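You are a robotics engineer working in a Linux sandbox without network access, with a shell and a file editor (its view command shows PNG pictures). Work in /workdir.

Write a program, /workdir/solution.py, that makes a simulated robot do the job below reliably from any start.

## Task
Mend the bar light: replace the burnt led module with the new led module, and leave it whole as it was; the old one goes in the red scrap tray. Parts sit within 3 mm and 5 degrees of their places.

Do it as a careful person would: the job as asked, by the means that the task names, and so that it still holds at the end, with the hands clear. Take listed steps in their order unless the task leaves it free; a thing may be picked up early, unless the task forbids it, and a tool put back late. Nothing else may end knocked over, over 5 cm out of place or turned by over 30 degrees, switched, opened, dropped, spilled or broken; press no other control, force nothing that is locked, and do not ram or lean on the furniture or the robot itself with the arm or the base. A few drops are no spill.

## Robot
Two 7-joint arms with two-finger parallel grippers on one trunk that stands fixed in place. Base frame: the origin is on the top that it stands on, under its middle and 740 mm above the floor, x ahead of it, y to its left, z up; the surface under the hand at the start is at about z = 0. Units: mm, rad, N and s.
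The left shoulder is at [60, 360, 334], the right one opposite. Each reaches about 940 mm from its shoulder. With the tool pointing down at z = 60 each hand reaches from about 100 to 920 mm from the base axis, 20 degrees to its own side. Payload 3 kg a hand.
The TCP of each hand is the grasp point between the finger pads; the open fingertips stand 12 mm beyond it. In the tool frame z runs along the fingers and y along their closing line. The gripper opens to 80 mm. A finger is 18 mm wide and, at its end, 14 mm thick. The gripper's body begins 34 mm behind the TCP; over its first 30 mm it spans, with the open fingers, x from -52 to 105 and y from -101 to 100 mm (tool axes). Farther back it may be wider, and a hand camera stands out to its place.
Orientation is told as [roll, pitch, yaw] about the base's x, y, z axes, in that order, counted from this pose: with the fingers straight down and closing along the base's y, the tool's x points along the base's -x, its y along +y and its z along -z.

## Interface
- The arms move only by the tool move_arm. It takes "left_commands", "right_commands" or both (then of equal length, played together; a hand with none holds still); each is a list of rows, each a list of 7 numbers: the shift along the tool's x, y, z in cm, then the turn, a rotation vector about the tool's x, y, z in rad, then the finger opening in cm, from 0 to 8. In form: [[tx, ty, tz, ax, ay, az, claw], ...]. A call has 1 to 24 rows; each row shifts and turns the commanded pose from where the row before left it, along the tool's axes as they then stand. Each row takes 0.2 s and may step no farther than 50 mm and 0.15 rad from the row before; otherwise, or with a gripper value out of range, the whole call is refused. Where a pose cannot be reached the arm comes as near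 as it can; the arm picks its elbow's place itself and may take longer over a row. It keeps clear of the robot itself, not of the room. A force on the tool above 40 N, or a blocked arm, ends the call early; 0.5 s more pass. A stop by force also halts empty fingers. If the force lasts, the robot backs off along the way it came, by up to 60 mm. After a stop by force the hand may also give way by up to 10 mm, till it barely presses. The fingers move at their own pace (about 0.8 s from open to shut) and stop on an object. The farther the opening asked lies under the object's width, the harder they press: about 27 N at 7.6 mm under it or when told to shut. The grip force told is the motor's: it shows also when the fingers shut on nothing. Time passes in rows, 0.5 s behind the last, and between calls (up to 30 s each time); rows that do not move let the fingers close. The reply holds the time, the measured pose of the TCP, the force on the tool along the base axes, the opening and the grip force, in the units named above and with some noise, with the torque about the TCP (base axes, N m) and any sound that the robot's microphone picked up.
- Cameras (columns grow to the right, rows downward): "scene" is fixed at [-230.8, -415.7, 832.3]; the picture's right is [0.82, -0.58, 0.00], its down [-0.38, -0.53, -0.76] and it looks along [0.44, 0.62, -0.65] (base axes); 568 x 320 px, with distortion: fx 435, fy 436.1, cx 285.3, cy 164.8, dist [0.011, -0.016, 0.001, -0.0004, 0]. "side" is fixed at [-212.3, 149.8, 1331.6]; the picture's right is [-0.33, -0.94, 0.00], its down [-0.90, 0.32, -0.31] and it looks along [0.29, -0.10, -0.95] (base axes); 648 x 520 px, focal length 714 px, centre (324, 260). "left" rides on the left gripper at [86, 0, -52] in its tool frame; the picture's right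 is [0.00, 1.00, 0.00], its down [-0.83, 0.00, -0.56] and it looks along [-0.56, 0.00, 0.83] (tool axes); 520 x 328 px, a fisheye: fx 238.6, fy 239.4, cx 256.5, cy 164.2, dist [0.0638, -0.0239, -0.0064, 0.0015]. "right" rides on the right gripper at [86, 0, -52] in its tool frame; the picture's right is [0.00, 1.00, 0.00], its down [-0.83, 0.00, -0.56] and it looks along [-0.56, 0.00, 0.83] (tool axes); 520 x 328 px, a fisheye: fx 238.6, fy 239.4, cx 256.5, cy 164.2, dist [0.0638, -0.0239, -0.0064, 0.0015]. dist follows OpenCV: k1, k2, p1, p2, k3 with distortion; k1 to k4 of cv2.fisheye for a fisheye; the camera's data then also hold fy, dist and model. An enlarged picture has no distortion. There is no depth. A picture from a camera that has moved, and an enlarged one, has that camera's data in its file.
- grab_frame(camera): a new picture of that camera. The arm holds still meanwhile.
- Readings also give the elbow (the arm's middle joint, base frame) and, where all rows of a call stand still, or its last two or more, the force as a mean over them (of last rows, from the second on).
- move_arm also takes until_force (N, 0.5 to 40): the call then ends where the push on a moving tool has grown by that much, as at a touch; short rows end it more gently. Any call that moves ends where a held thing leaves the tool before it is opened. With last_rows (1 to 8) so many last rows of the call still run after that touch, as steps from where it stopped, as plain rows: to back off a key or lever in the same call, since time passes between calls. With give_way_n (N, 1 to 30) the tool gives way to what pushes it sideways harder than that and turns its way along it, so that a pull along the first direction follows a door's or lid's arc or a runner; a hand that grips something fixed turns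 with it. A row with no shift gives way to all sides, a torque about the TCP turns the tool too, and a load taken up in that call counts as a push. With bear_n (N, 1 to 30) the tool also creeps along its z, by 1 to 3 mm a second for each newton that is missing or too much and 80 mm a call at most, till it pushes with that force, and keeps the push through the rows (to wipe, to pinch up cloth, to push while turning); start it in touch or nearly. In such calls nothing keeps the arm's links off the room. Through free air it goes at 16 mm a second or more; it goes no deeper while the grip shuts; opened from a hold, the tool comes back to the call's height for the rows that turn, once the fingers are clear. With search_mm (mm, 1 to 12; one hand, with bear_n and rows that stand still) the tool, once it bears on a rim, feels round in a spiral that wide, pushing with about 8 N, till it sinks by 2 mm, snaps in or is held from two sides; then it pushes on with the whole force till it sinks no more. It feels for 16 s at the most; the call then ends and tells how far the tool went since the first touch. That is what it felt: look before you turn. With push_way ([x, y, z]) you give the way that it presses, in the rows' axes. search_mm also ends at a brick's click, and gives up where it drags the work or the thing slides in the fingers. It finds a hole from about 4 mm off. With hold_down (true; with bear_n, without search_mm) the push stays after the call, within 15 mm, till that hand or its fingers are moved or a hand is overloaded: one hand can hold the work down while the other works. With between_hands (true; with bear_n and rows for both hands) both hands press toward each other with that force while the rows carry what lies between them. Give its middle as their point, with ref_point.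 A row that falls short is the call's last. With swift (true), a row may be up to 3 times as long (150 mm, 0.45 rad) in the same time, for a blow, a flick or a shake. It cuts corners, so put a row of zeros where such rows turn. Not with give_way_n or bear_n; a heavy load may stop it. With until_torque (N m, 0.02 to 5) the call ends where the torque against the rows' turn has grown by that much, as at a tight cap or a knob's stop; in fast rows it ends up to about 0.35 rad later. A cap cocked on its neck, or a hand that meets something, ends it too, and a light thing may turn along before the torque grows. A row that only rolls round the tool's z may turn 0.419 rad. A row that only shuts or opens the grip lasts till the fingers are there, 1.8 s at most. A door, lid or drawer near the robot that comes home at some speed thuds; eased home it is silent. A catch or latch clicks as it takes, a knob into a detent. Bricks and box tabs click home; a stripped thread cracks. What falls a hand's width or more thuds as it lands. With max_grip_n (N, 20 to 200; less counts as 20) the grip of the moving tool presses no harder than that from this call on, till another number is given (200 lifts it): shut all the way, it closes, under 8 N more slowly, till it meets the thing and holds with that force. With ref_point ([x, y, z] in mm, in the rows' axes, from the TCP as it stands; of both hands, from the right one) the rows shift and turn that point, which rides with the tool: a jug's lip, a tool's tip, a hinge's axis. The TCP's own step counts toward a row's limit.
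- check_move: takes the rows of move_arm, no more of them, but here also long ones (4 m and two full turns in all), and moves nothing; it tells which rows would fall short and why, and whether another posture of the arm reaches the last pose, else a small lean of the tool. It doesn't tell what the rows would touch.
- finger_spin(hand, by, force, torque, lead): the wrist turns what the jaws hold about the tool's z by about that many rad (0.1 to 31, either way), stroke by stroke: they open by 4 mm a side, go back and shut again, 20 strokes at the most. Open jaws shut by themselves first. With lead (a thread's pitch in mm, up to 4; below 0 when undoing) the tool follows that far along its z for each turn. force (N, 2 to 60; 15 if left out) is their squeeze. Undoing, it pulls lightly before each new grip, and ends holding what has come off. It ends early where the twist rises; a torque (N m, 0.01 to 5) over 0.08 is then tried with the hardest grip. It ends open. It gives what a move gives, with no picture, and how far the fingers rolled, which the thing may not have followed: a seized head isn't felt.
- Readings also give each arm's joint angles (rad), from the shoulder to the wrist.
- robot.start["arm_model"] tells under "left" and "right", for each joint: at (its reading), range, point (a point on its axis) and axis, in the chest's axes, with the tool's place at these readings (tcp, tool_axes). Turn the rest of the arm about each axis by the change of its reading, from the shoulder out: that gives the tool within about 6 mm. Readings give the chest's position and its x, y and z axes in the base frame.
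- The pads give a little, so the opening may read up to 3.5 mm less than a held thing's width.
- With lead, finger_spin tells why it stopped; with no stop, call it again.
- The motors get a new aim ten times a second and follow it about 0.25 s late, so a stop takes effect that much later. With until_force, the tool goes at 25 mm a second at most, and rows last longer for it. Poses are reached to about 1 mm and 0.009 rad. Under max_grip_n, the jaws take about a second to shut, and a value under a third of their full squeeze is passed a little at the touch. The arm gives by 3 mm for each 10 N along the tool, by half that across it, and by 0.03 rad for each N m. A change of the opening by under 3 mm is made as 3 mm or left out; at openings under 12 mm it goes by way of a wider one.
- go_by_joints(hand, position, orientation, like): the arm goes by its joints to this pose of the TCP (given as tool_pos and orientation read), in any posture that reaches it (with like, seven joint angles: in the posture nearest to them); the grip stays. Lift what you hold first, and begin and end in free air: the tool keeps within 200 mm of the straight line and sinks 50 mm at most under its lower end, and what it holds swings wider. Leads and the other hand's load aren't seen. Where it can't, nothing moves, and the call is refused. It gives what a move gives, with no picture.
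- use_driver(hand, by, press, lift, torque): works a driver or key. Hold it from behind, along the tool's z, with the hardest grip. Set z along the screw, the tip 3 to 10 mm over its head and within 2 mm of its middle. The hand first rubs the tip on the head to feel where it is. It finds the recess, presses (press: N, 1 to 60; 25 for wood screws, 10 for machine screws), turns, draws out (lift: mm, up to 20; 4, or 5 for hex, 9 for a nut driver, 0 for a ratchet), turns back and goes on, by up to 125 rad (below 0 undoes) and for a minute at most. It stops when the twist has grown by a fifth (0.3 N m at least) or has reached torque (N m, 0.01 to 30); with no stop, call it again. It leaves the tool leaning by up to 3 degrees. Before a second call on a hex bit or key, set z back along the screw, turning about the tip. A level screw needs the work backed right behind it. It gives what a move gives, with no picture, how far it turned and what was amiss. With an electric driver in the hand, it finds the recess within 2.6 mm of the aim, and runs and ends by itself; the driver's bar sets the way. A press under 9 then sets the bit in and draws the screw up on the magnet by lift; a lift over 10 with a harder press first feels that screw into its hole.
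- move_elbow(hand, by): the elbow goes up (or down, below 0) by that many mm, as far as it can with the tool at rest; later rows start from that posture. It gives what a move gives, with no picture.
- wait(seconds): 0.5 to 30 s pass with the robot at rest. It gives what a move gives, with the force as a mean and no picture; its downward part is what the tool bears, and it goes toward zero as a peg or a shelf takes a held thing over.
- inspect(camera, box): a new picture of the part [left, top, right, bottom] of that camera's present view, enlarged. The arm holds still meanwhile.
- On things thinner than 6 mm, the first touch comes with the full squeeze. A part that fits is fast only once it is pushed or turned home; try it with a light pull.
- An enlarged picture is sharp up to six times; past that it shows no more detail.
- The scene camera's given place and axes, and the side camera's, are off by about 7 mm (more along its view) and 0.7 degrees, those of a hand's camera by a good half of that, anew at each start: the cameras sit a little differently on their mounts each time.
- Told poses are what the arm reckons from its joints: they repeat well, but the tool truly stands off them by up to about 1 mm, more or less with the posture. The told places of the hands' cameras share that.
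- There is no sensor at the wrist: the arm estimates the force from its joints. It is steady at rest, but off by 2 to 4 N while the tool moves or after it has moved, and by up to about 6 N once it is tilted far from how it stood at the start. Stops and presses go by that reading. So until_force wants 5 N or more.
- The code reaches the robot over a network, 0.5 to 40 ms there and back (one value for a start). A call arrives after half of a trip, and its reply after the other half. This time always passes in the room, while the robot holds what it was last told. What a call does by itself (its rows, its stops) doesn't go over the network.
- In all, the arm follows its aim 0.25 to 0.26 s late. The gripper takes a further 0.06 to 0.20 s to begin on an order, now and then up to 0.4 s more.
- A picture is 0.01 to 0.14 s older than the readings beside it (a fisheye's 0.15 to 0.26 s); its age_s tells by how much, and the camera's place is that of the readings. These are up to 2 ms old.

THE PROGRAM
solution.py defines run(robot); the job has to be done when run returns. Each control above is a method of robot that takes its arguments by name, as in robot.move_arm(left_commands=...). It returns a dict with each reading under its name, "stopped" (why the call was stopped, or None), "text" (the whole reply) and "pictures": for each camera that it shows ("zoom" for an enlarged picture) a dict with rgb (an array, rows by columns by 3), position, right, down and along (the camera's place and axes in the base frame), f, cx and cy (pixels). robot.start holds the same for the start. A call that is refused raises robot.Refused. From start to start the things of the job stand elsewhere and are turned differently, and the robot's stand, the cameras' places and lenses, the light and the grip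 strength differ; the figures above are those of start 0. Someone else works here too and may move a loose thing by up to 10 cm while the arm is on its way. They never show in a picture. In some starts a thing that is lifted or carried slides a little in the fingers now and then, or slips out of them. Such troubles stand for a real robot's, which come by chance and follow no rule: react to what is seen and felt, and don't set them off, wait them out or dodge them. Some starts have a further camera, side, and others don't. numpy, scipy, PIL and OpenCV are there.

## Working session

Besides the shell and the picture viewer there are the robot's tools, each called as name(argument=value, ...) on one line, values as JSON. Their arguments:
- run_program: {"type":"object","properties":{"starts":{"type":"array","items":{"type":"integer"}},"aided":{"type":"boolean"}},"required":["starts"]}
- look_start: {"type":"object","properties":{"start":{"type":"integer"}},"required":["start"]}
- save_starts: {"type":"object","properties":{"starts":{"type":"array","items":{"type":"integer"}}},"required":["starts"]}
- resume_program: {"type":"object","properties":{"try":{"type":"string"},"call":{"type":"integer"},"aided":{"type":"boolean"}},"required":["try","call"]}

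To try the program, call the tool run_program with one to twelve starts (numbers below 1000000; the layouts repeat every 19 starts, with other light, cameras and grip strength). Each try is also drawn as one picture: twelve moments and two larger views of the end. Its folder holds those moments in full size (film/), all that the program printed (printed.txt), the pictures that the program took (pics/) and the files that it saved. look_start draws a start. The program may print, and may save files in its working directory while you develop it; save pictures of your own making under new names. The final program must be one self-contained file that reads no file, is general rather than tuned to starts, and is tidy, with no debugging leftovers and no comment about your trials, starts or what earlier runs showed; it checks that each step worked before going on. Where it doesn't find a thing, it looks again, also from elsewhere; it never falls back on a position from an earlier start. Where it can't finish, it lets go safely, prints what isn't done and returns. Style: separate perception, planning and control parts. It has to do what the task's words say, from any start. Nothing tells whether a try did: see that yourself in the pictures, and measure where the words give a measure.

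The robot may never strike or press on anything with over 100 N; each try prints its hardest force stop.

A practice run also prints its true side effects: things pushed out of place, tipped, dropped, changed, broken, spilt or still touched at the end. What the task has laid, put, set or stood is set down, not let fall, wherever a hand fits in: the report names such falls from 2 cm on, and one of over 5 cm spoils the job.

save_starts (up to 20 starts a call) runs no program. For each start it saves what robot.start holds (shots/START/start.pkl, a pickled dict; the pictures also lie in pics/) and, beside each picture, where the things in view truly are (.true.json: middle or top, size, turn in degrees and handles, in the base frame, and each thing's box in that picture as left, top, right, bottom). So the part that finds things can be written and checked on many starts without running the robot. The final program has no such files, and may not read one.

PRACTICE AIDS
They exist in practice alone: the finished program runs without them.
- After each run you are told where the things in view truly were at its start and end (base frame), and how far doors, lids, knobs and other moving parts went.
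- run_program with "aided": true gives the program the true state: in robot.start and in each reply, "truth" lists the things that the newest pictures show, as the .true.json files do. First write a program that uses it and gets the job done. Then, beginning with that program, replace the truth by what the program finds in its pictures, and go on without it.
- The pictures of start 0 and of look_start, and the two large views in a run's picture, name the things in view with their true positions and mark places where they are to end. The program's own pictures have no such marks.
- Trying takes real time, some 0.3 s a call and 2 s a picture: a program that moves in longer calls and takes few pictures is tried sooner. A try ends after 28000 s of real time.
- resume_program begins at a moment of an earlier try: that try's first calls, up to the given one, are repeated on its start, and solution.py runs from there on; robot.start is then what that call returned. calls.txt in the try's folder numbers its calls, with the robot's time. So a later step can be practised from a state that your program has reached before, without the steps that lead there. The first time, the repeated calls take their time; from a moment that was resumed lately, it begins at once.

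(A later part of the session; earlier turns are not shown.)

```bash
cd /workdir && ls && cat build.sh && wc -l src/*.py
```

```text
build.sh
e1.py
explib.py
fake.py
fk.sh
mm.py
montage.py
pics
pp.sh
runs
shots
solution.py
src
start0
tools_list.py
v
#!/bin/bash
# build.sh stub|dev|final [extra file]
cd /workdir/src
case $1 in
 stub) cat a_model.py stub_vision.py c_plan.py d_control.py e_task.py dev.py $2 > ../solution.py;;
 dev) cat a_model.py b_vision.py c_plan.py d_control.py e_task.py dev.py $2 > ../solution.py;;
 final) cat a_model.py b_vision.py c_plan.py d_control.py e_task.py > ../solution.py;;
esac
python3 -c "import ast;ast.parse(open('/workdir/solution.py').read())" && wc -l ../solution.py
  146 src/a_model.py
  552 src/c_plan.py
  138 src/d_control.py
   75 src/dev.py
  346 src/e_task.py
   90 src/stub_vision.py
   15 src/x_hand.py
   25 src/x_map.py
 1387 total
```

```bash
cd /workdir && cat src/a_model.py src/stub_vision.py src/dev.py
```

```text
"""Mend the bar light: swap its burnt LED module for the new one.

The end clips and the cover (glare frame with the diffuser in it) are set
aside, the burnt module goes into the scrap tray, the new one onto the free
pins, and the light is closed again.  Units: mm, rad, N.
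"""
import heapq
import math
from dataclasses import dataclass

import cv2
import numpy as np
from scipy.optimize import least_squares
from scipy.spatial.transform import Rotation


class Trouble(Exception):
    """A step did not work; the caller may try it again."""


class Unreachable(Trouble):
    """The arm has no clear way to where it should go."""


class Slipped(Trouble):
    """The held part has left the fingers."""


# ======================================================================
# Geometry and the parts' dimensions
# ======================================================================

FINGERS_DOWN = np.diag([-1.0, 1.0, -1.0, 1.0])


def wrap(angle, period=2 * math.pi):
    return (angle + period / 2) % period - period / 2


def frame_at(x=0.0, y=0.0, z=0.0, yaw=0.0, pitch=0.0, roll=0.0):
    pose = np.eye(4)
    pose[:3, :3] = Rotation.from_euler("xyz", [roll, pitch, yaw]).as_matrix()
    pose[:3, 3] = x, y, z
    return pose


def inverse(pose):
    return np.linalg.inv(pose)


def apply(pose, points):
    return np.asarray(points, float) @ pose[:3, :3].T + pose[:3, 3]


def yaw_of(pose):
    return math.atan2(-pose[0, 1], pose[1, 1])


def tool_frame(stance):
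    """A stance is the tool's (x, y, z, yaw, pitch)."""
    return frame_at(*stance) @ FINGERS_DOWN


def stance_of(tool):
    upright = tool @ FINGERS_DOWN
    yaw = yaw_of(upright)
    pitch = math.atan2(-upright[2, 0], upright[2, 2])
    return np.array([*tool[:3, 3], yaw, pitch])


def raised(stance, by):
    return stance + np.array([0.0, 0.0, by, 0.0, 0.0])


@dataclass(frozen=True)
class Shape:
    """A box whose frame lies in the middle of its underside, x along its length."""
    name: str
    length: float
    width: float
    height: float
    grip_height: float = 0.0


HOUSING = Shape("housing", 238, 44, 52, 45.0)
CLIP = Shape("end clip", 32, 44, 15, 14.0)
COVER = Shape("cover", 186, 44, 28, 15.0)
FRAME = Shape("glare frame", 186, 44, 18, 15.0)
DIFFUSER = Shape("diffuser", 186, 38, 16, 19.5)
MODULE = Shape("led module", 56, 26, 10, 14.0)
TRAY = Shape("scrap tray", 140, 100, 30)
LEAFLET = Shape("leaflet", 420, 193, 265)

BED_TOP = 16.0          # the housing's floor, which carries modules and frame
BLOCK_TOP = 44.0        # its two end blocks, which carry the clips
BLOCK_INNER = 95.0
PEG_X = 107.0
CLIP_X = 103.0
SLOT_PITCH = 60.0
DIFFUSER_RISE = 12.0    # the diffuser's underside over the frame's
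REST_TOP = 12.0         # the block on which the new module waits
TRAY_FLOOR = 4.0
LEAFLET_LEAN = 0.505    # the sheet's run per unit of height


@dataclass(eq=False)
class Thing:
    """What is known of one thing on the bench."""
    shape: Shape
    pose: np.ndarray = None
    seat: np.ndarray = None     # its place in the housing's frame
    seated: bool = False
    label: str = ""


def clip_seat(end):
    """A clip's own x points outward, since its hole is off its middle."""
    return frame_at(end * CLIP_X, 0, BLOCK_TOP, 0 if end > 0 else math.pi)


def module_seat(slot):
    return frame_at(slot * SLOT_PITCH, 0, BED_TOP)


class Bench:
    """The things of the job."""

    def __init__(self):
        self.housing = Thing(HOUSING, label="bar light")
        self.clips = [Thing(CLIP, seat=clip_seat(end), seated=True, label="end clip") for end in (1, -1)]
        self.cover = Thing(COVER, seat=frame_at(z=BED_TOP), seated=True, label="cover")
        self.burnt = Thing(MODULE, seated=True, label="burnt module")
        self.spare = Thing(MODULE, label="new module")
        self.rest = Thing(Shape("module rest", 52, 20, REST_TOP))
        self.tray = Thing(TRAY, label="scrap tray")
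        self.leaflet = Thing(LEAFLET, label="leaflet")

    @property
    def parts(self):
        return [*self.clips, self.cover, self.burnt, self.spare]

    def move_housing(self, pose):
        self.housing.pose = pose
        for part in self.parts:
            if part.seated and part.seat is not None:
                part.pose = pose @ part.seat


class Mat:
    """stub: bare mat = rectangle minus strangers"""
    def room_at(self, xy):
        r = np.minimum.reduce([xy[..., 0] - 10, 400 - xy[..., 0], 480 - abs(xy[..., 1])])
        for c, rad in (((0, 0), 60), ((40, 360), 110), ((40, -360), 110)):
            r = np.minimum(r, np.hypot(xy[..., 0] - c[0], xy[..., 1] - c[1]) - rad)
        return r
    def room_under(self, slabs):
        return self.room_at(slabs[..., :2]) - slabs[..., 4]
    def room_from_strangers(self, slabs):
        return side_gaps(slabs, np.array([500, 440, 0, 80, 220, 0.]))


class Eyes:
    def __init__(self, robot, bench, mat):
        self.robot, self.bench, self.mat = robot, bench, mat
        self.truth = {}
    def look(self, arm):
        reply = self.robot.grab_frame(camera=arm.name)
        return reply["truth"]
    @staticmethod
    def pose(t, near=None, period=math.pi):
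        yaw = math.radians(t["yaw"])
        if near is not None:
            yaw = yaw_of(near) + wrap(yaw - yaw_of(near), period)
        return frame_at(t["centre"][0], t["centre"][1], round(t["centre"][2] - t["size"][2] / 2), yaw)
    def cands(self, thing, views):
        b = self.bench
        name = {HOUSING: "bar light housing", CLIP: "end clip", COVER: "glare frame", TRAY: "red scrap tray", LEAFLET: "leaflet",
                MODULE: "burnt led module" if thing is b.burnt else "led module"}[thing.shape]
        c = [t for v in views[::-1] for t in v if t["name"] == name]
        if thing is b.spare and not thing.seated:
            c = [t for t in c if b.housing.pose is None or np.abs(apply(inverse(b.housing.pose), t["centre"])[:2] / [100, 8]).max() > 1 or t["centre"][2] > 23]
        if thing.shape is CLIP:
            other = [k for k in b.clips if k is not thing][0]
            c = [t for t in c if np.hypot(*(np.array(t["centre"][:2]) - other.pose[:2, 3])) > 12]
        if thing.pose is not None:
            c.sort(key=lambda t: np.hypot(*(np.array(t["centre"][:2]) - thing.pose[:2, 3])))
        return c
    def locate(self, thing, views):
        b = self.bench
        c = self.cands(thing, views)
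        if not c:
            return False
        t = c[0]
        if t["tilt"] > 5: print("TILTED", t)
        pose = self.pose(t, thing.pose)
        if thing is b.leaflet:
            pose = self.pose(t, frame_at(yaw=-1.57)) @ frame_at(0, -96.5); pose[2, 3] = 0
        if thing is b.housing:
            b.move_housing(pose)
        else:
            thing.pose = pose
        if thing is b.spare and b.rest.pose is None and pose[2, 3] > 8:
            b.rest.pose = pose @ frame_at(z=-12)
        return True
    def calibrate(self, arm, views):
        return self.locate(self.bench.housing, views[-1:])
    def measure_hold(self, arm, view):
        part = arm.held
        part.pose = arm.tool @ arm.in_hand
        b = self.bench
        name = {CLIP: "end clip", COVER: "glare frame", MODULE: "burnt led module" if part is b.burnt else "led module"}[part.shape]
        c = sorted([t for t in view if t["name"] == name], key=lambda t: np.linalg.norm(t["centre"] - part.pose[:3, 3]))
        if not c:
            print("held not in truth"); return True
        t = c[0]
        d = inverse(arm.tool)[:3, :3] @ (np.array(t["centre"]) - apply(part.pose, [0, 0, t["size"][2] / 2]))
        if abs(d).max() > 1.3 or t["tilt"] > 0:
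            print("  hold off", part.label, np.round(d, 1), "tilt", t["tilt"])
        if abs(d).max() > 25:
            return False
        d[1] = 0; d[abs(d) < 1] = 0
        arm.in_hand = frame_at(*d) @ arm.in_hand
        return True
    def in_seat(self, part, views):
        c = self.cands(part, views) if part is not self.bench.spare else sorted([t for v in views for t in v if t["name"] == "led module"], key=lambda t: np.hypot(*(np.array(t["centre"][:2]) - part.pose[:2, 3])))
        if not c:
            print("seat not in truth"); return True
        d = np.linalg.norm(self.pose(c[0])[:3, 3] - part.pose[:3, 3])
        if d > 1.6: print("  seat off", part.label, round(d, 1))
        return d < 3.5
    def burnt_slot(self, view):
        c = [t for t in view if t["name"] == "burnt led module"]
        if c:
            slot = round(apply(inverse(self.bench.housing.pose), c[0]["centre"])[0] / 60)
            print("slot", slot)
            return slot


# ---------------------------------------------------------------- dev hooks
import pickle, sys, time, traceback


class Spy:
    """Wraps the robot: logs calls, records pictures with the state."""
    def __init__(self, robot):
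        self._r = robot; self.start = robot.start; self.Refused = robot.Refused
        self.job = None; self.shots = []; self.log = []; self.n = 0; self.seen = {}; self.t = 0; self.checks = 0; self.failed = 0; self.last = robot.start
    def state(self):
        b = self.job.bench
        names = dict(housing=b.housing, clip0=b.clips[0], clip1=b.clips[1], cover=b.cover, burnt=b.burnt, spare=b.spare, rest=b.rest, tray=b.tray, leaflet=b.leaflet)
        st = {k: dict(pose=v.pose, seat=v.seat, seated=v.seated) for k, v in names.items()}
        arm = self.job.working
        st["held"] = next((k for k, v in names.items() if arm is not None and v is arm.held), None)
        st["in_hand"] = None if arm is None else arm.in_hand
        return st
    def __getattr__(self, name):
        f = getattr(self._r, name)
        def call(**kw):
            if self.n > 900 or self.failed > 60: raise SystemError("too long")
            r = f(**kw); self.n += 1
            stack = "/".join(fr.name for fr in traceback.extract_stack()[:-1] if fr.name not in ("_run_module_as_main", "_run_code", "MAIN", "views_from", "look_from", "transfer", "deliver", "<module>", "run", "_send", "mend", "call", "<genexpr>", "<listcomp>", "wrapped"))[-70:]
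            self.t = r.get("t", self.t)
            if name == "check_move":
                self.checks += 1
                if "would fall short" in r["text"]: self.failed += 1; self.log.append(f"{self.n} check {stack} {r['text'][:300]!r}")
                return r
            if "left_tool_pos" in r: self.last = r
            h = "left" if "left_commands" in kw or kw.get("camera") == "left" else "right"
            heard = [l for l in r["text"].splitlines() if l.startswith("heard")]
            self.log.append(f"{self.n} t={self.t} {name} {h} {stack} pos={r.get(h+'_tool_pos')} o={r.get(h+'_orientation')} F={r.get(h+'_ft_force')} open={r.get(h+'_opening')} {r['stopped'] or ''} {heard or ''} {'OUT OF REACH' if 'out of reach' in r['text'] else ''}")
            if r["stopped"] and "until_force" not in kw: print(f"  #{self.n} STOP {stack[-40:]}: {r['stopped'][:90]}")
            if any("pop" not in l and "snap" not in l for l in heard): print(f"  #{self.n}", heard)
            for cam, p in (r.get("pictures") or {}).items():
                if name in ("grab_frame", "inspect"):
                    p = dict(p); p["png"] = cv2.imencode(".png", p.pop("rgb"))[1]
                    self.shots.append(dict(n=self.n, cam=kw["camera"], kind=cam, pic=p, stack=stack, truth=r.get("truth"), state=self.state(),
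                                           reply={k: v for k, v in self.last.items() if k not in ("pictures", "truth", "text")}))
            if name == "grab_frame" and r.get("truth"):
                self.log.append("      " + "; ".join(f"{t['name'][:9]} {t['centre']} {t['yaw']} {t['tilt']}" for t in r["truth"] if "centre" in t and any(k in t["name"] for k in ("led", "clip", "glare", "opal", "housing", "red", "rest"))))
            return r
        return call


_Job = Job


def run(robot):
    spy = Spy(robot); t0 = time.time()
    job = spy.job = Job(spy)
    for name in ("pick", "place", "hunt"):
        def wrapped(*a, _f=getattr(job, name), _n=name):
            d = [getattr(x, "label", None) or getattr(x, "name", None) or (x.kind + ("*" if x.taker else "") if hasattr(x, "kind") else f"g{x.shift:.0f}/{x.turn:.1f}/{x.lean}") for x in a]
            spy.log.append(f"== {_n} {d}")
            if _n != "place": print(f"#{spy.n} {_n}", *d, end="; " if _n == "pick" else "\n")
            else: print(d[1])
            return _f(*a)
        setattr(job, name, wrapped)
    try:
        MAIN(job)
    except Exception:
        traceback.print_exc(file=sys.stdout)
    finally:
        print("calls", spy.n, "checks", spy.checks, "failed", spy.failed, "pics", len(spy.shots), "t", spy.t, "real", round(time.time() - t0), "cpu", round(time.process_time()))
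        pickle.dump(spy.shots, open("shots.pkl", "wb")); open("log.txt", "w").write("\n".join(spy.log))


def MAIN(job):
    try:
        job.mend()
    except Trouble as trouble:
        print("Not finished:", trouble)
```

```bash
cd /workdir && cat src/c_plan.py
```

```text
# ======================================================================
# Planning
# ======================================================================
# A slab is (x, y, yaw, half length, half width, z): z is the top of an
# obstacle, and the underside of something that the arm moves.

FINGER_ROOM = 8.0       # the play on each side of a part as the fingers come and go
TRAVEL_GAP = 8.0
WORK_GAP = 4.0
HOVER = 25.0
EMPTY_TRAVEL = 80.0     # empty fingers travel above everything that lies on the mat
LONGEST_DRAG = 38.0
SEARCH_EFFORT = 4000
STANCE_SCALE = np.array([1, 1, 1, 110, 110])

SHOULDER_HEIGHT = 333.0
WRIST_HEIGHT = 207.0    # over the TCP
WRIST_OFFSET = 88.0
FOLDED_ARM = 215.0      # shoulder to wrist with the elbow bent all the way
STRETCHED_ARM = 715.0
BASE_ROOM = 100.0       # between the hand's body and the axis of the other arm's base
SHOULDER_ROOM = 192.0   # between the wrist and the other arm's shoulder
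HAND_BODY = np.array([(0, 0, 0, 25, 101, 55), (-34, 0, 0, 86, 20, 55)], float)
POLE = (-25.0, 0.0, 0.0, 75.0, 48.0, 1000.0)
POLE_CORE = np.array([-40.0, 0.0, 0.0, 68.0, 30.0, 1000.0])

ASIDE, SEAT, SCRAP = "aside", "seat", "scrap"


@dataclass
class Goal:
    """Where a part is to go; if aside, then maybe for a taker (arm, grasp) to carry it on."""
    kind: str
    taker: tuple = None


def slab(pose, x, y, half_length, half_width, z):
    centre = apply(pose, [x, y, 0.0])
    return centre[0], centre[1], yaw_of(pose), half_length, half_width, pose[2, 3] + z


def outline(thing):
    return slab(thing.pose, 0, 0, thing.shape.length / 2, thing.shape.width / 2, thing.shape.height)


def side_gaps(a, b):
    """How far apart two slabs are in plan view (below 0: they overlap); broadcasts."""
    dx, dy = b[..., 0] - a[..., 0], b[..., 1] - a[..., 1]
    cos, sin = abs(np.cos(a[..., 2] - b[..., 2])), abs(np.sin(a[..., 2] - b[..., 2]))
    gap = -np.inf
    for own, other in ((a, b), (b, a)):
        c, s = np.cos(own[..., 2]), np.sin(own[..., 2])
        along = abs(dx * c + dy * s) - own[..., 3] - other[..., 3] * cos - other[..., 4] * sin
        across = abs(dy * c - dx * s) - own[..., 4] - other[..., 3] * sin - other[..., 4] * cos
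        gap = np.maximum(gap, np.maximum(along, across))
    return gap


def point_gaps(slabs, point):
    """How far a point is from each slab in plan view."""
    dx, dy = point[0] - slabs[..., 0], point[1] - slabs[..., 1]
    cos, sin = np.cos(slabs[..., 2]), np.sin(slabs[..., 2])
    return np.hypot(np.maximum(0, abs(dx * cos + dy * sin) - slabs[..., 3]),
                    np.maximum(0, abs(dy * cos - dx * sin) - slabs[..., 4]))


def body_slabs():
    """The hand's body, its front box, the camera and the wrist in the upright frame."""
    return np.array([(0, 0, 0, 26, 101, 34), (40, 0, 0, 13, 22, 40), (-91, 0, 0, 8, 15, 45),
                     (-91, 0, 0, 20, 15, 54), (0, 0, 0, 33, 101, 50), (0, 0, 0, 90, 90, 105)], float)


def finger_slabs(opening):
    return np.array([row for side in (1, -1) for row in (
        (0, side * (opening / 2 + 7), 0, 9, 7, -12), (0, side * (opening / 2 + 13), 0, 11, 13, 8))], float)


def hand_slabs(opening):
    return np.vstack([body_slabs(), finger_slabs(opening)])


def part_slab(shape, in_hand):
    """The held part as a slab that stays level when the tool leans as it did at the grip."""
    pose = FINGERS_DOWN @ in_hand
    level = frame_at(pitch=stance_of(inverse(in_hand))[4]) @ pose
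    return np.array([slab(level, 0, 0, shape.length / 2, shape.width / 2, 0)])


def placed(slabs, stances, leaning=True):
    """Slabs that ride with the tool at each stance, in the base frame: stances x slabs x 6."""
    q = np.atleast_2d(stances)[:, None, :]
    cos, sin = np.cos(q[..., 3]), np.sin(q[..., 3])
    lean = q[..., 4] * leaning
    x = slabs[:, 0] * np.cos(lean) + slabs[:, 5] * np.sin(lean)
    z = slabs[:, 5] * np.cos(lean) - slabs[:, 0] * np.sin(lean) - slabs[:, 3] * abs(np.sin(lean))
    return np.stack(np.broadcast_arrays(
        q[..., 0] + cos * x - sin * slabs[:, 1], q[..., 1] + sin * x + cos * slabs[:, 1],
        q[..., 3] + slabs[:, 2], slabs[:, 3], slabs[:, 4], q[..., 2] + z), axis=-1)


@dataclass
class Grasp:
    """Where the tool holds a part: turn 0 or pi is across it, else by its ends."""
    shape: Shape
    shift: float
    turn: float
    lean: float = 0.0
    awkwardness: float = 0.0

    @property
    def span(self):
        return self.shape.width if abs(math.sin(self.turn)) < 0.5 else self.shape.length

    @property
    def opening(self):
        return min(80.0, self.span + 2 * FINGER_ROOM)

    @property
    def hover(self):
        return max(HOVER, self.shape.height - self.shape.grip_height + 24)

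    @property
    def in_hand(self):
        height = self.shape.grip_height + 7 * abs(self.lean)
        return inverse(frame_at(z=height, yaw=self.turn) @ frame_at(self.shift, pitch=self.lean) @ FINGERS_DOWN)


def grasps_for(shape, by_ends=False):
    """Long parts are taken a little beyond their middle, so that the camera sees their near end."""
    shifts = {CLIP: (0,), MODULE: (0, -12, 12, -20)}.get(shape, (10, 25, -15))
    leans = (0.0, -0.12, -0.2, -0.3) if shape in (CLIP, MODULE) else (0.0,)
    grasps = [Grasp(shape, shift, turn, lean, 100 * rank - 800 * lean)
              for lean in leans for rank, shift in enumerate(shifts) for turn in (0.0, math.pi)]
    if by_ends and shape.length < 60:
        grasps += [Grasp(shape, 0, turn, lean, 50 - 800 * lean) for lean in leans for turn in (math.pi / 2, -math.pi / 2)]
    return grasps


class Planner:
    """Chooses views, grasps, places to set things down, and paths."""

    def __init__(self, bench, mat, arms):
        self.bench, self.mat, self.arms = bench, mat, arms

    # ---- obstacles

    def obstacles(self, without=()):
        bench, slabs = self.bench, []
        if bench.housing.pose is not None and bench.housing not in without:
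            pose = bench.housing.pose
            slabs.append(slab(pose, 0, 0, HOUSING.length / 2, HOUSING.width / 2, BED_TOP + MODULE.height))
            for end in (1, -1):
                slabs.append(slab(pose, end * PEG_X, 0, 12, HOUSING.width / 2, BLOCK_TOP))
                slabs.append(slab(pose, end * PEG_X, 0, 4, 4, HOUSING.height))
        if bench.tray.pose is not None:
            half_length, half_width = TRAY.length / 2, TRAY.width / 2
            for side in (1, -1):
                slabs.append(slab(bench.tray.pose, side * (half_length - 3), 0, 3, half_width, TRAY.height))
                slabs.append(slab(bench.tray.pose, 0, side * (half_width - 3), half_length, 3, TRAY.height))
        carried = [arm.held for arm in self.arms]
        for thing in (*bench.parts, bench.rest):
            hidden = thing.seated and bench.housing in without
            if thing.pose is not None and not hidden and thing not in without and thing not in carried:
                slabs.append(outline(thing))
        return np.array(slabs, float).reshape(-1, 6)

    def robot_slabs(self):
        return np.array([POLE] + [(arm.shoulder[0] - 35, arm.shoulder[1], 0, 120, 100, 1000) for arm in self.arms])

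    def leaflet_gaps(self, movers):
        """The leaflet leans back, so at each height its face lies elsewhere."""
        height = np.clip(movers[..., 5], 0, LEAFLET.height)
        if self.bench.leaflet.pose is None:
            return movers[..., 5] - LEAFLET.height
        pose = self.bench.leaflet.pose
        front = height * LEAFLET_LEAN
        middle = (front + LEAFLET.width) / 2
        section = np.stack(np.broadcast_arrays(
            pose[0, 3] + pose[0, 1] * middle, pose[1, 3] + pose[1, 1] * middle, yaw_of(pose),
            LEAFLET.length / 2 + 10, (LEAFLET.width - front) / 2), axis=-1)
        return np.maximum(side_gaps(movers, section), movers[..., 5] - LEAFLET.height - 10) - 2

    def gaps(self, movers, fixed):
        gaps = self.leaflet_gaps(movers)
        if len(fixed):
            a = movers[:, :, None, :]
            gaps = np.minimum(gaps, np.maximum(side_gaps(a, fixed), a[..., 5] - fixed[:, 5]).min(axis=2))
        return gaps.min(axis=1)

    def hand_room(self, slabs, stances, without=()):
        """The least gap between these slabs of the hand and the room, for each stance."""
        return self.gaps(placed(slabs, stances), self.obstacles(without))

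    def load_room(self, load, stances, without=()):
        """The same for a carried part, of which the robot knows nothing."""
        return self.gaps(placed(load, stances, leaning=False), np.vstack([self.obstacles(without), self.robot_slabs()]))

    # ---- reach

    @staticmethod
    def for_arm(arm, stances):
        """The same stances with the yaw wound so that it lies within the wrist's range."""
        stances = np.array(stances, float)
        heading = np.arctan2(stances[..., 1] - arm.shoulder[1], stances[..., 0] - arm.shoulder[0])
        middle = heading - arm.side * math.pi / 4
        stances[..., 3] = middle + wrap(stances[..., 3] - middle)
        return stances

    def other_base(self, arm):
        return next(other for other in self.arms if other is not arm).shoulder

    def reach_margin(self, arm, stances):
        """A rough measure in mm of how easily the arm takes each stance (below 0: it can't)."""
        q = np.atleast_2d(stances)
        wrist = q[:, :2] + WRIST_HEIGHT * np.sin(q[:, 4:]) * np.stack([np.cos(q[:, 3]), np.sin(q[:, 3])], axis=-1)
        rise = q[:, 2] + WRIST_HEIGHT * np.cos(q[:, 4]) - SHOULDER_HEIGHT
        offset, other = wrist - arm.shoulder, self.other_base(arm)
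        length = np.hypot(np.hypot(*offset.T) - WRIST_OFFSET, rise)
        twist = abs(q[:, 3] - np.arctan2(offset[:, 1], offset[:, 0]) + arm.side * math.pi / 4)
        neighbour = np.hypot(np.hypot(*(wrist - other).T), np.minimum(0, rise)) - np.clip(rise, 0, 80)
        body = placed(HAND_BODY, q)
        return np.minimum.reduce([length - FOLDED_ARM, STRETCHED_ARM - length, (2.7 - twist) * 100,
                                  neighbour - SHOULDER_ROOM, point_gaps(body, other).min(axis=1) - BASE_ROOM,
                                  side_gaps(body, POLE_CORE).min(axis=1)])

    # ---- paths

    def roadmap(self, arm, start, goal):
        """Stances to travel by: the two ends, stances above and behind them, and a coarse grid."""
        near = [end + [-back * math.cos(end[3]), -back * math.sin(end[3]), rise, 0, 0]
                for end in (start, goal) for back in (0, 60) for rise in (0, 12, 25, 40, 60, 100, 180)]
        yaws = np.append(np.arange(-5, 6) * 0.7, [start[3], goal[3]])
        yaws = yaws[(yaws > min(start[3], goal[3]) - 0.8) & (yaws < max(start[3], goal[3]) + 0.8)]
        grid = np.stack(np.meshgrid(np.arange(150.0, 400, 55), np.arange(-420.0, 421, 70), [70.0, 110, 170, 290],
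                                    yaws, [goal[4] if arm.held else 0.0]), axis=-1).reshape(-1, 5)
        return np.vstack([start, goal, near[1:14], near[15:], grid]), 28

    def search_path(self, arm, start, goal, spare_reach):
        """The shortest clear way through the roadmap; empty fingers keep high, a load keeps low."""
        hand = hand_slabs(max(arm.opening, arm.claw))
        load = None if arm.held is None else part_slab(arm.held.shape, arm.in_hand)
        end_reach = self.reach_margin(arm, [start, goal])

        def room(stances):
            from_ends = np.linalg.norm(stances[:, None, :3] - [start[:3], goal[:3]], axis=-1)
            wanted = np.minimum(spare_reach, (end_reach - 1 + np.maximum(0, from_ends - 60) / 4).min(axis=1))
            gaps = [self.reach_margin(arm, stances) - wanted, self.hand_room(hand, stances) - WORK_GAP]
            if load is not None:
                gaps.append(self.load_room(load, stances) - TRAVEL_GAP)
            return np.minimum.reduce(gaps)

        def passable(a, b):
            if np.allclose(a[[0, 1, 3, 4]], b[[0, 1, 3, 4]]):
                return self.reach_margin(arm, [a, b]).min() >= min(0.0, end_reach.min() - 1)
            return room(np.linspace(a, b, 2 + int(np.linalg.norm((b - a) * STANCE_SCALE) / 10))).min() >= 0

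        nodes, near_count = self.roadmap(arm, start, goal)
        usable = (np.arange(len(nodes)) < near_count) | (room(nodes) >= 0)
        nodes = nodes[usable]
        to_goal = np.linalg.norm((nodes - goal) * STANCE_SCALE, axis=1)
        parents, queue = {}, [(0.0, 0.0, 0, 0)]
        for _ in range(SEARCH_EFFORT):
            while queue and queue[0][2] in parents:
                heapq.heappop(queue)
            if not queue:
                break
            _, cost, node, parent = heapq.heappop(queue)
            if not passable(nodes[parent], nodes[node]):
                continue
            parents[node] = parent
            if node == 1:
                path = []
                while node:
                    path.insert(0, nodes[node])
                    node = parents[node]
                return path
            length = np.linalg.norm((nodes - nodes[node]) * STANCE_SCALE, axis=1)
            sideways = np.hypot(*(nodes - nodes[node])[:, :2].T)
            low, high = np.minimum(nodes[:, 2], nodes[node, 2]), np.maximum(nodes[:, 2], nodes[node, 2])
            total = cost + 10 + length + sideways * (high / 150 if arm.held else 2.0 * (low < EMPTY_TRAVEL))
            for other in np.flatnonzero((length < 170) | (np.arange(len(nodes)) < near_count) | (node < near_count)):
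                heapq.heappush(queue, (total[other] + 1.5 * to_goal[other], total[other], other, node))
        return None

    def route(self, arm, goal, then=()):
        """A path to the goal that the robot itself also finds clear, or None."""
        for spare_reach in (0.0, 15.0, 35.0):
            path = self.search_path(arm, arm.stance, goal, spare_reach)
            if path is None or arm.can_follow(path + list(then)):
                return path
        return None

    # ---- where to look from

    def survey_stances(self, arm):
        spots = [(330, 330, 2.1), (230, 60, 1.6), (300, -150, 1.7), (380, 420, 1.6), (300, 0, 2.6), (200, -60, 0.3)]
        return [self.for_arm(arm, [x, arm.side * y, 300, -arm.side * yaw, 0]) for x, y, yaw in spots]

    def stances_facing(self, arm, point, height):
        """Stances at that height, all round a point, from which the camera has it in plain view."""
        yaws = np.arange(-12, 12) * math.pi / 12
        for slope in (0.6, 0.85, 1.1):
            back = (height + 52 - point[2]) * slope - 86
            stances = self.for_arm(arm, np.stack(np.broadcast_arrays(
                point[0] - back * np.cos(yaws), point[1] - back * np.sin(yaws), height, yaws, 0.0), axis=-1))
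            stances = stances[(self.hand_room(hand_slabs(80), stances) > TRAVEL_GAP + 10)
                              & (self.reach_margin(arm, stances) > 10)]
            if len(stances):
                break
        return stances

    def lookouts(self, arm, point, height, count):
        """Stances that face a point from different sides, the nearest first."""
        for rise in (0, 80, 160):
            stances = self.stances_facing(arm, point, height + rise)
            if len(stances):
                break
        chosen = []
        for stance in sorted(stances, key=lambda q: np.linalg.norm((q - arm.stance) * [1, 1, 1, 100, 0])):
            if len(chosen) < count and all(abs(wrap(stance[3] - q[3])) > 0.9 for q in chosen):
                chosen.append(stance)
        return chosen

    def calibration_stances(self, arm):
        """Views of the light from two heights and from sides far apart."""
        centre = self.bench.housing.pose[:3, 3]
        chosen = self.lookouts(arm, centre, 230, 1)
        for height in (130, 170, 230, 300):
            stances = self.stances_facing(arm, centre, height)
            if len(stances) and np.ptp(stances[:, 3]) > 1.5:
                middle = (stances[:, 3].min() + stances[:, 3].max()) / 2
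                return chosen + [stances[np.argmin(abs(stances[:, 3] - middle - turn))] for turn in (-1.3, 0, 1.3)]
        return chosen + self.lookouts(arm, centre, 170, 3)

    def hover_for(self, arm, target):
        """The least height over the target at which the held part may be moved sideways."""
        load = part_slab(arm.held.shape, arm.in_hand)
        for height in range(int(HOVER), 90, 3):
            if self.load_room(load, raised(target, height))[0] > TRAVEL_GAP + 2:
                return float(height)
        return 90.0

    def peeks(self, arm, target):
        """Stances from which the camera sees past the held part to its goal."""
        above = raised(target, self.hover_for(arm, target))
        if arm.held.shape.length < 100:
            return [above]
        sideways = np.array([-math.sin(target[3]), math.cos(target[3]), 0, 0, 0])
        stances = np.array([above + sideways * offset for offset in (55, -55, 40, -40)])
        margin = np.minimum(self.reach_margin(arm, stances), self.hand_room(hand_slabs(44), stances) - TRAVEL_GAP)
        return [stances[i] for i in np.argsort(-np.minimum(margin, 10), kind="stable") if margin[i] > 0] + [above]

    # ---- grasps

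    def stance_for(self, arm, pose, in_hand):
        return self.for_arm(arm, stance_of(pose @ inverse(in_hand)))

    def stances_over(self, arm, spots, z, in_hand):
        """The stances that put the held part on spots (x, y, yaw) at height z."""
        q = stance_of(frame_at(z=z) @ inverse(in_hand))
        cos, sin = np.cos(spots[:, 2]), np.sin(spots[:, 2])
        return self.for_arm(arm, np.stack(np.broadcast_arrays(
            spots[:, 0] + cos * q[0] - sin * q[1], spots[:, 1] + sin * q[0] + cos * q[1],
            q[2], spots[:, 2] + q[3], q[4]), axis=-1))

    def work_margin(self, arm, stances, grasp, part, support=None):
        """How comfortably the open hand fits round the part at each stance and above it (below 0: not at all)."""
        stances = np.atleast_2d(stances)
        return np.minimum.reduce([self.hand_room(body_slabs(), stances, [part]) - WORK_GAP,
                                  self.hand_room(finger_slabs(grasp.opening), stances, [part, support]) - WORK_GAP,
                                  self.reach_margin(arm, stances),
                                  self.reach_margin(arm, raised(stances, grasp.hover + 5))])

    @staticmethod
    def stance_cost(arm, stances, margin):
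        heading = np.arctan2(stances[..., 1] - arm.shoulder[1], stances[..., 0] - arm.shoulder[0])
        return (4 * np.maximum(0, 25 - margin) + 30 * np.maximum(0, 6 - margin)
                + 40 * np.maximum(0, abs(stances[..., 3] - heading) - 1.2))

    def transfers(self, part, goal, working):
        """(arm, grasp, goal) for moving the part, the easiest first; then ways with a stop on the mat."""
        support = self.bench.housing if part.seated else self.bench.rest
        for direct in (True, False):
            ways = []
            for arm in self.arms:
                for grasp in grasps_for(part.shape, by_ends=not direct and not part.seated):
                    origin = self.stance_for(arm, part.pose, grasp.in_hand)
                    margin = self.work_margin(arm, origin, grasp, part, support)[0]
                    if margin > 0:
                        cost = self.stance_cost(arm, origin, margin) + grasp.awkwardness + 100 * (arm is not working)
                        ways.append((cost, arm, grasp, origin))
            stages = [goal] if direct else [Goal(ASIDE, taker) for taker in self.takers(part, goal)]
            plans = []
            for cost, arm, grasp, origin in sorted(ways, key=lambda way: way[0]):
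                if len(plans) >= 4 and cost > min(plan[0] for plan in plans):
                    break
                for stage in stages:
                    places = self.places(arm, part, stage, grasp, grasp.in_hand, origin)
                    if places:
                        plans.append((cost + places[0][0], arm, grasp, stage))
            for _, arm, grasp, stage in sorted(plans, key=lambda plan: plan[0])[:4]:
                yield arm, grasp, stage

    def takers(self, part, goal):
        """The best (arm, grasp) for bringing the part to its goal, if it could be picked up at will."""
        ways = []
        for arm in self.arms if goal.kind != ASIDE else ():
            for grasp in grasps_for(part.shape):
                places = self.places(arm, part, goal, grasp, grasp.in_hand, None)
                if places:
                    ways.append((places[0][0] + grasp.awkwardness, arm, grasp))
        return [way[1:] for way in sorted(ways, key=lambda way: way[0])[:3]]

    # ---- places

    def places(self, arm, part, goal, grasp, in_hand, origin):
        """(cost, pose) of the best ways to set the part down at its goal."""
        if goal.kind == SEAT:
            return self.seat_places(arm, part, grasp, in_hand)
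        if goal.kind == SCRAP:
            return self.tray_places(arm, part, grasp, in_hand)
        return self.free_places(arm, part, grasp, in_hand, origin, goal.taker)

    def seat_places(self, arm, part, grasp, in_hand):
        places = []
        for turn in (0.0,) if part.shape is CLIP else (0.0, math.pi):
            pose = self.bench.housing.pose @ part.seat @ frame_at(yaw=turn)
            stance = self.stance_for(arm, pose, in_hand)
            margin = self.work_margin(arm, stance, grasp, part, self.bench.housing)[0]
            if margin > -2:
                places.append((self.stance_cost(arm, stance, margin), pose))
        return sorted(places, key=lambda place: place[0])

    @staticmethod
    def best_places(spots, z, cost, count=3):
        places = []
        for i in np.argsort(cost):
            if len(places) == count or not np.isfinite(cost[i]):
                break
            if all(np.hypot(*(spots[i, :2] - pose[:2, 3])) + 60 * abs(wrap(spots[i, 2] - yaw_of(pose))) > 35
                   for _, pose in places):
                places.append((cost[i], frame_at(spots[i, 0], spots[i, 1], z, spots[i, 2])))
        return places

    def tray_places(self, arm, part, grasp, in_hand):
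        tray = self.bench.tray.pose
        grid = np.array([(x, y, 0) for x in range(-40, 41, 8) for y in range(-24, 25, 4)], float)
        spots = np.array([(*point[:2], yaw_of(tray) + turn) for point in apply(tray, grid)
                          for turn in np.arange(-6, 6) * math.pi / 6])
        z = tray[2, 3] + TRAY_FLOOR
        stances = self.stances_over(arm, spots, z, in_hand)
        margin = np.minimum(self.work_margin(arm, stances, grasp, part),
                            self.load_room(part_slab(part.shape, in_hand), stances, [part]) - WORK_GAP)
        margin = np.minimum(margin, self.reach_margin(arm, raised(stances, TRAY.height + 10)))
        cost = self.stance_cost(arm, stances, margin) + np.hypot(*(spots[:, :2] - tray[:2, 3]).T)
        return self.best_places(spots, z, np.where(margin > 2, cost, np.inf))

    def free_places(self, arm, part, grasp, in_hand, origin, taker=None):
        """Bare mat near the origin, out of the way of all other work."""
        shape = part.shape
        spots = np.stack(np.meshgrid(np.arange(30, 400, 12.0), np.arange(-420, 421, 12.0),
                                     np.arange(-12, 12) * math.pi / 12), axis=-1).reshape(-1, 3)
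        spots = spots[self.mat.room_at(spots[:, :2]) > shape.width / 2 + 10]
        stances = self.stances_over(arm, spots, 0.0, in_hand)
        load = part_slab(shape, in_hand)
        keep = self.reach_margin(arm, raised(stances, 70)) > 12
        keep[keep] = side_gaps(placed(load, stances[keep], False), self.finger_zones(part)).min(axis=1) > 0
        low = np.vstack([load, finger_slabs(grasp.opening)[::2]])
        keep[keep] = self.mat.room_under(placed(low, stances[keep], False)).min(axis=1) > 8
        spots, stances = spots[keep], stances[keep]
        if not len(spots):
            return []
        margin = np.minimum.reduce([
            self.work_margin(arm, stances, grasp, None if part.seated else part) - 4,
            self.load_room(load, stances, [part]) - 14,
            side_gaps(placed(load, stances, False), self.finger_zones(part)).min(axis=1) + 6,
            self.mat.room_from_strangers(placed(body_slabs()[:3], stances)).min(axis=1)])
        if taker is not None:
            next_arm, next_grasp = taker
            next_stances = self.stances_over(next_arm, spots, 0.0, next_grasp.in_hand)
            margin = np.minimum(margin, self.work_margin(next_arm, next_stances, next_grasp, part) - 8)
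        cost = (self.stance_cost(arm, stances, margin) + 0.6 * np.hypot(*(stances[:, :2] - origin[:2]).T)
                + 30 * abs(stances[:, 3] - origin[3]))
        return self.best_places(spots, 0.0, np.where(margin > 0, cost, np.inf))

    def finger_zones(self, part):
        """Ground that the fingers need beside the other things."""
        bench = self.bench
        zones = [slab(bench.housing.pose, 0, 0, HOUSING.length / 2 + 10, HOUSING.width / 2 + 28, 0), outline(bench.tray)]
        for other in bench.parts:
            if other is not part and not other.seated and other.pose is not None:
                ends = 30 if other is bench.spare else 8
                zones.append(slab(other.pose, 0, 0, other.shape.length / 2 + ends, other.shape.width / 2 + 32, 0))
        return np.array(zones)

    # ---- making room round the light

    def light_margins(self, shifts):
        """For each shift of the housing, how well the worst of its seats can be reached."""
        bench = self.bench
        seats = [(part.shape, part.seat) for part in (*bench.clips, bench.cover)]
        if not bench.spare.seated:
            slots = [module_seat(slot) for slot in (-1, 0, 1)] if bench.spare.seat is None else [bench.spare.seat]
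            seats += [(MODULE, seat) for seat in slots]
        worst = np.inf
        for shape, seat in seats:
            best = -np.inf
            for arm in self.arms:
                for grasp in grasps_for(shape):
                    if grasp.lean == 0 or shape is CLIP:
                        stances = self.stance_for(arm, bench.housing.pose @ seat, grasp.in_hand) + shifts
                        best = np.maximum(best, np.minimum.reduce([
                            self.hand_room(hand_slabs(grasp.opening), stances, [bench.housing]) - WORK_GAP,
                            self.reach_margin(arm, stances), self.reach_margin(arm, raised(stances, grasp.hover + 5))]))
            worst = np.minimum(worst, best)
        return worst

    def better_shift(self, wanted, home):
        """None if all seats are reached well enough, else the least shift of the housing that helps."""
        housing = self.bench.housing
        now = self.light_margins(np.zeros((1, 5)))[0]
        if now >= wanted:
            return None
        steps = np.arange(-60, 61, 4.0)
        shifts = np.array([(x, y, 0, 0, 0) for x in steps for y in steps])
        shifts = shifts[np.hypot(*(housing.pose[:2, 3] + shifts[:, :2] - home[:2, 3]).T) <= LONGEST_DRAG]
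        slid = self.load_room(np.array([outline(housing)]) * [1, 1, 1, 1, 1, 0], shifts, [housing])
        shifts = shifts[slid > TRAVEL_GAP]
        if not len(shifts):
            return None
        margins = np.minimum(self.light_margins(shifts), wanted + 8)
        best = np.argmax(margins - 0.1 * np.hypot(*shifts[:, :2].T))
        return shifts[best] if margins[best] > now + 3 else None

    def drags(self, shift):
        """(arm, part, grasp) for sliding the light by its cover or by an end, the easiest first."""
        housing, cover = self.bench.housing, self.bench.cover
        handles = [(housing, Grasp(HOUSING, end * PEG_X, turn, lean, 200 - 800 * lean))
                   for end in (1, -1) for turn in (0.0, math.pi) for lean in (0.0, -0.15)]
        if cover.seated:
            handles += [(cover, Grasp(COVER, along, turn, 0.0, 2 * abs(along)))
                        for along in range(-60, 61, 15) for turn in (0.0, math.pi)]
        ways = []
        for arm in self.arms:
            for part, grasp in handles:
                stance = self.stance_for(arm, part.pose, grasp.in_hand)
                margin = self.work_margin(arm, [stance, stance + shift], grasp, part, housing).min()
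                if margin > 0:
                    ways.append((self.stance_cost(arm, stance, margin) + grasp.awkwardness, arm, part, grasp))
        return [way[1:] for way in sorted(ways, key=lambda way: way[0])[:4]]
```

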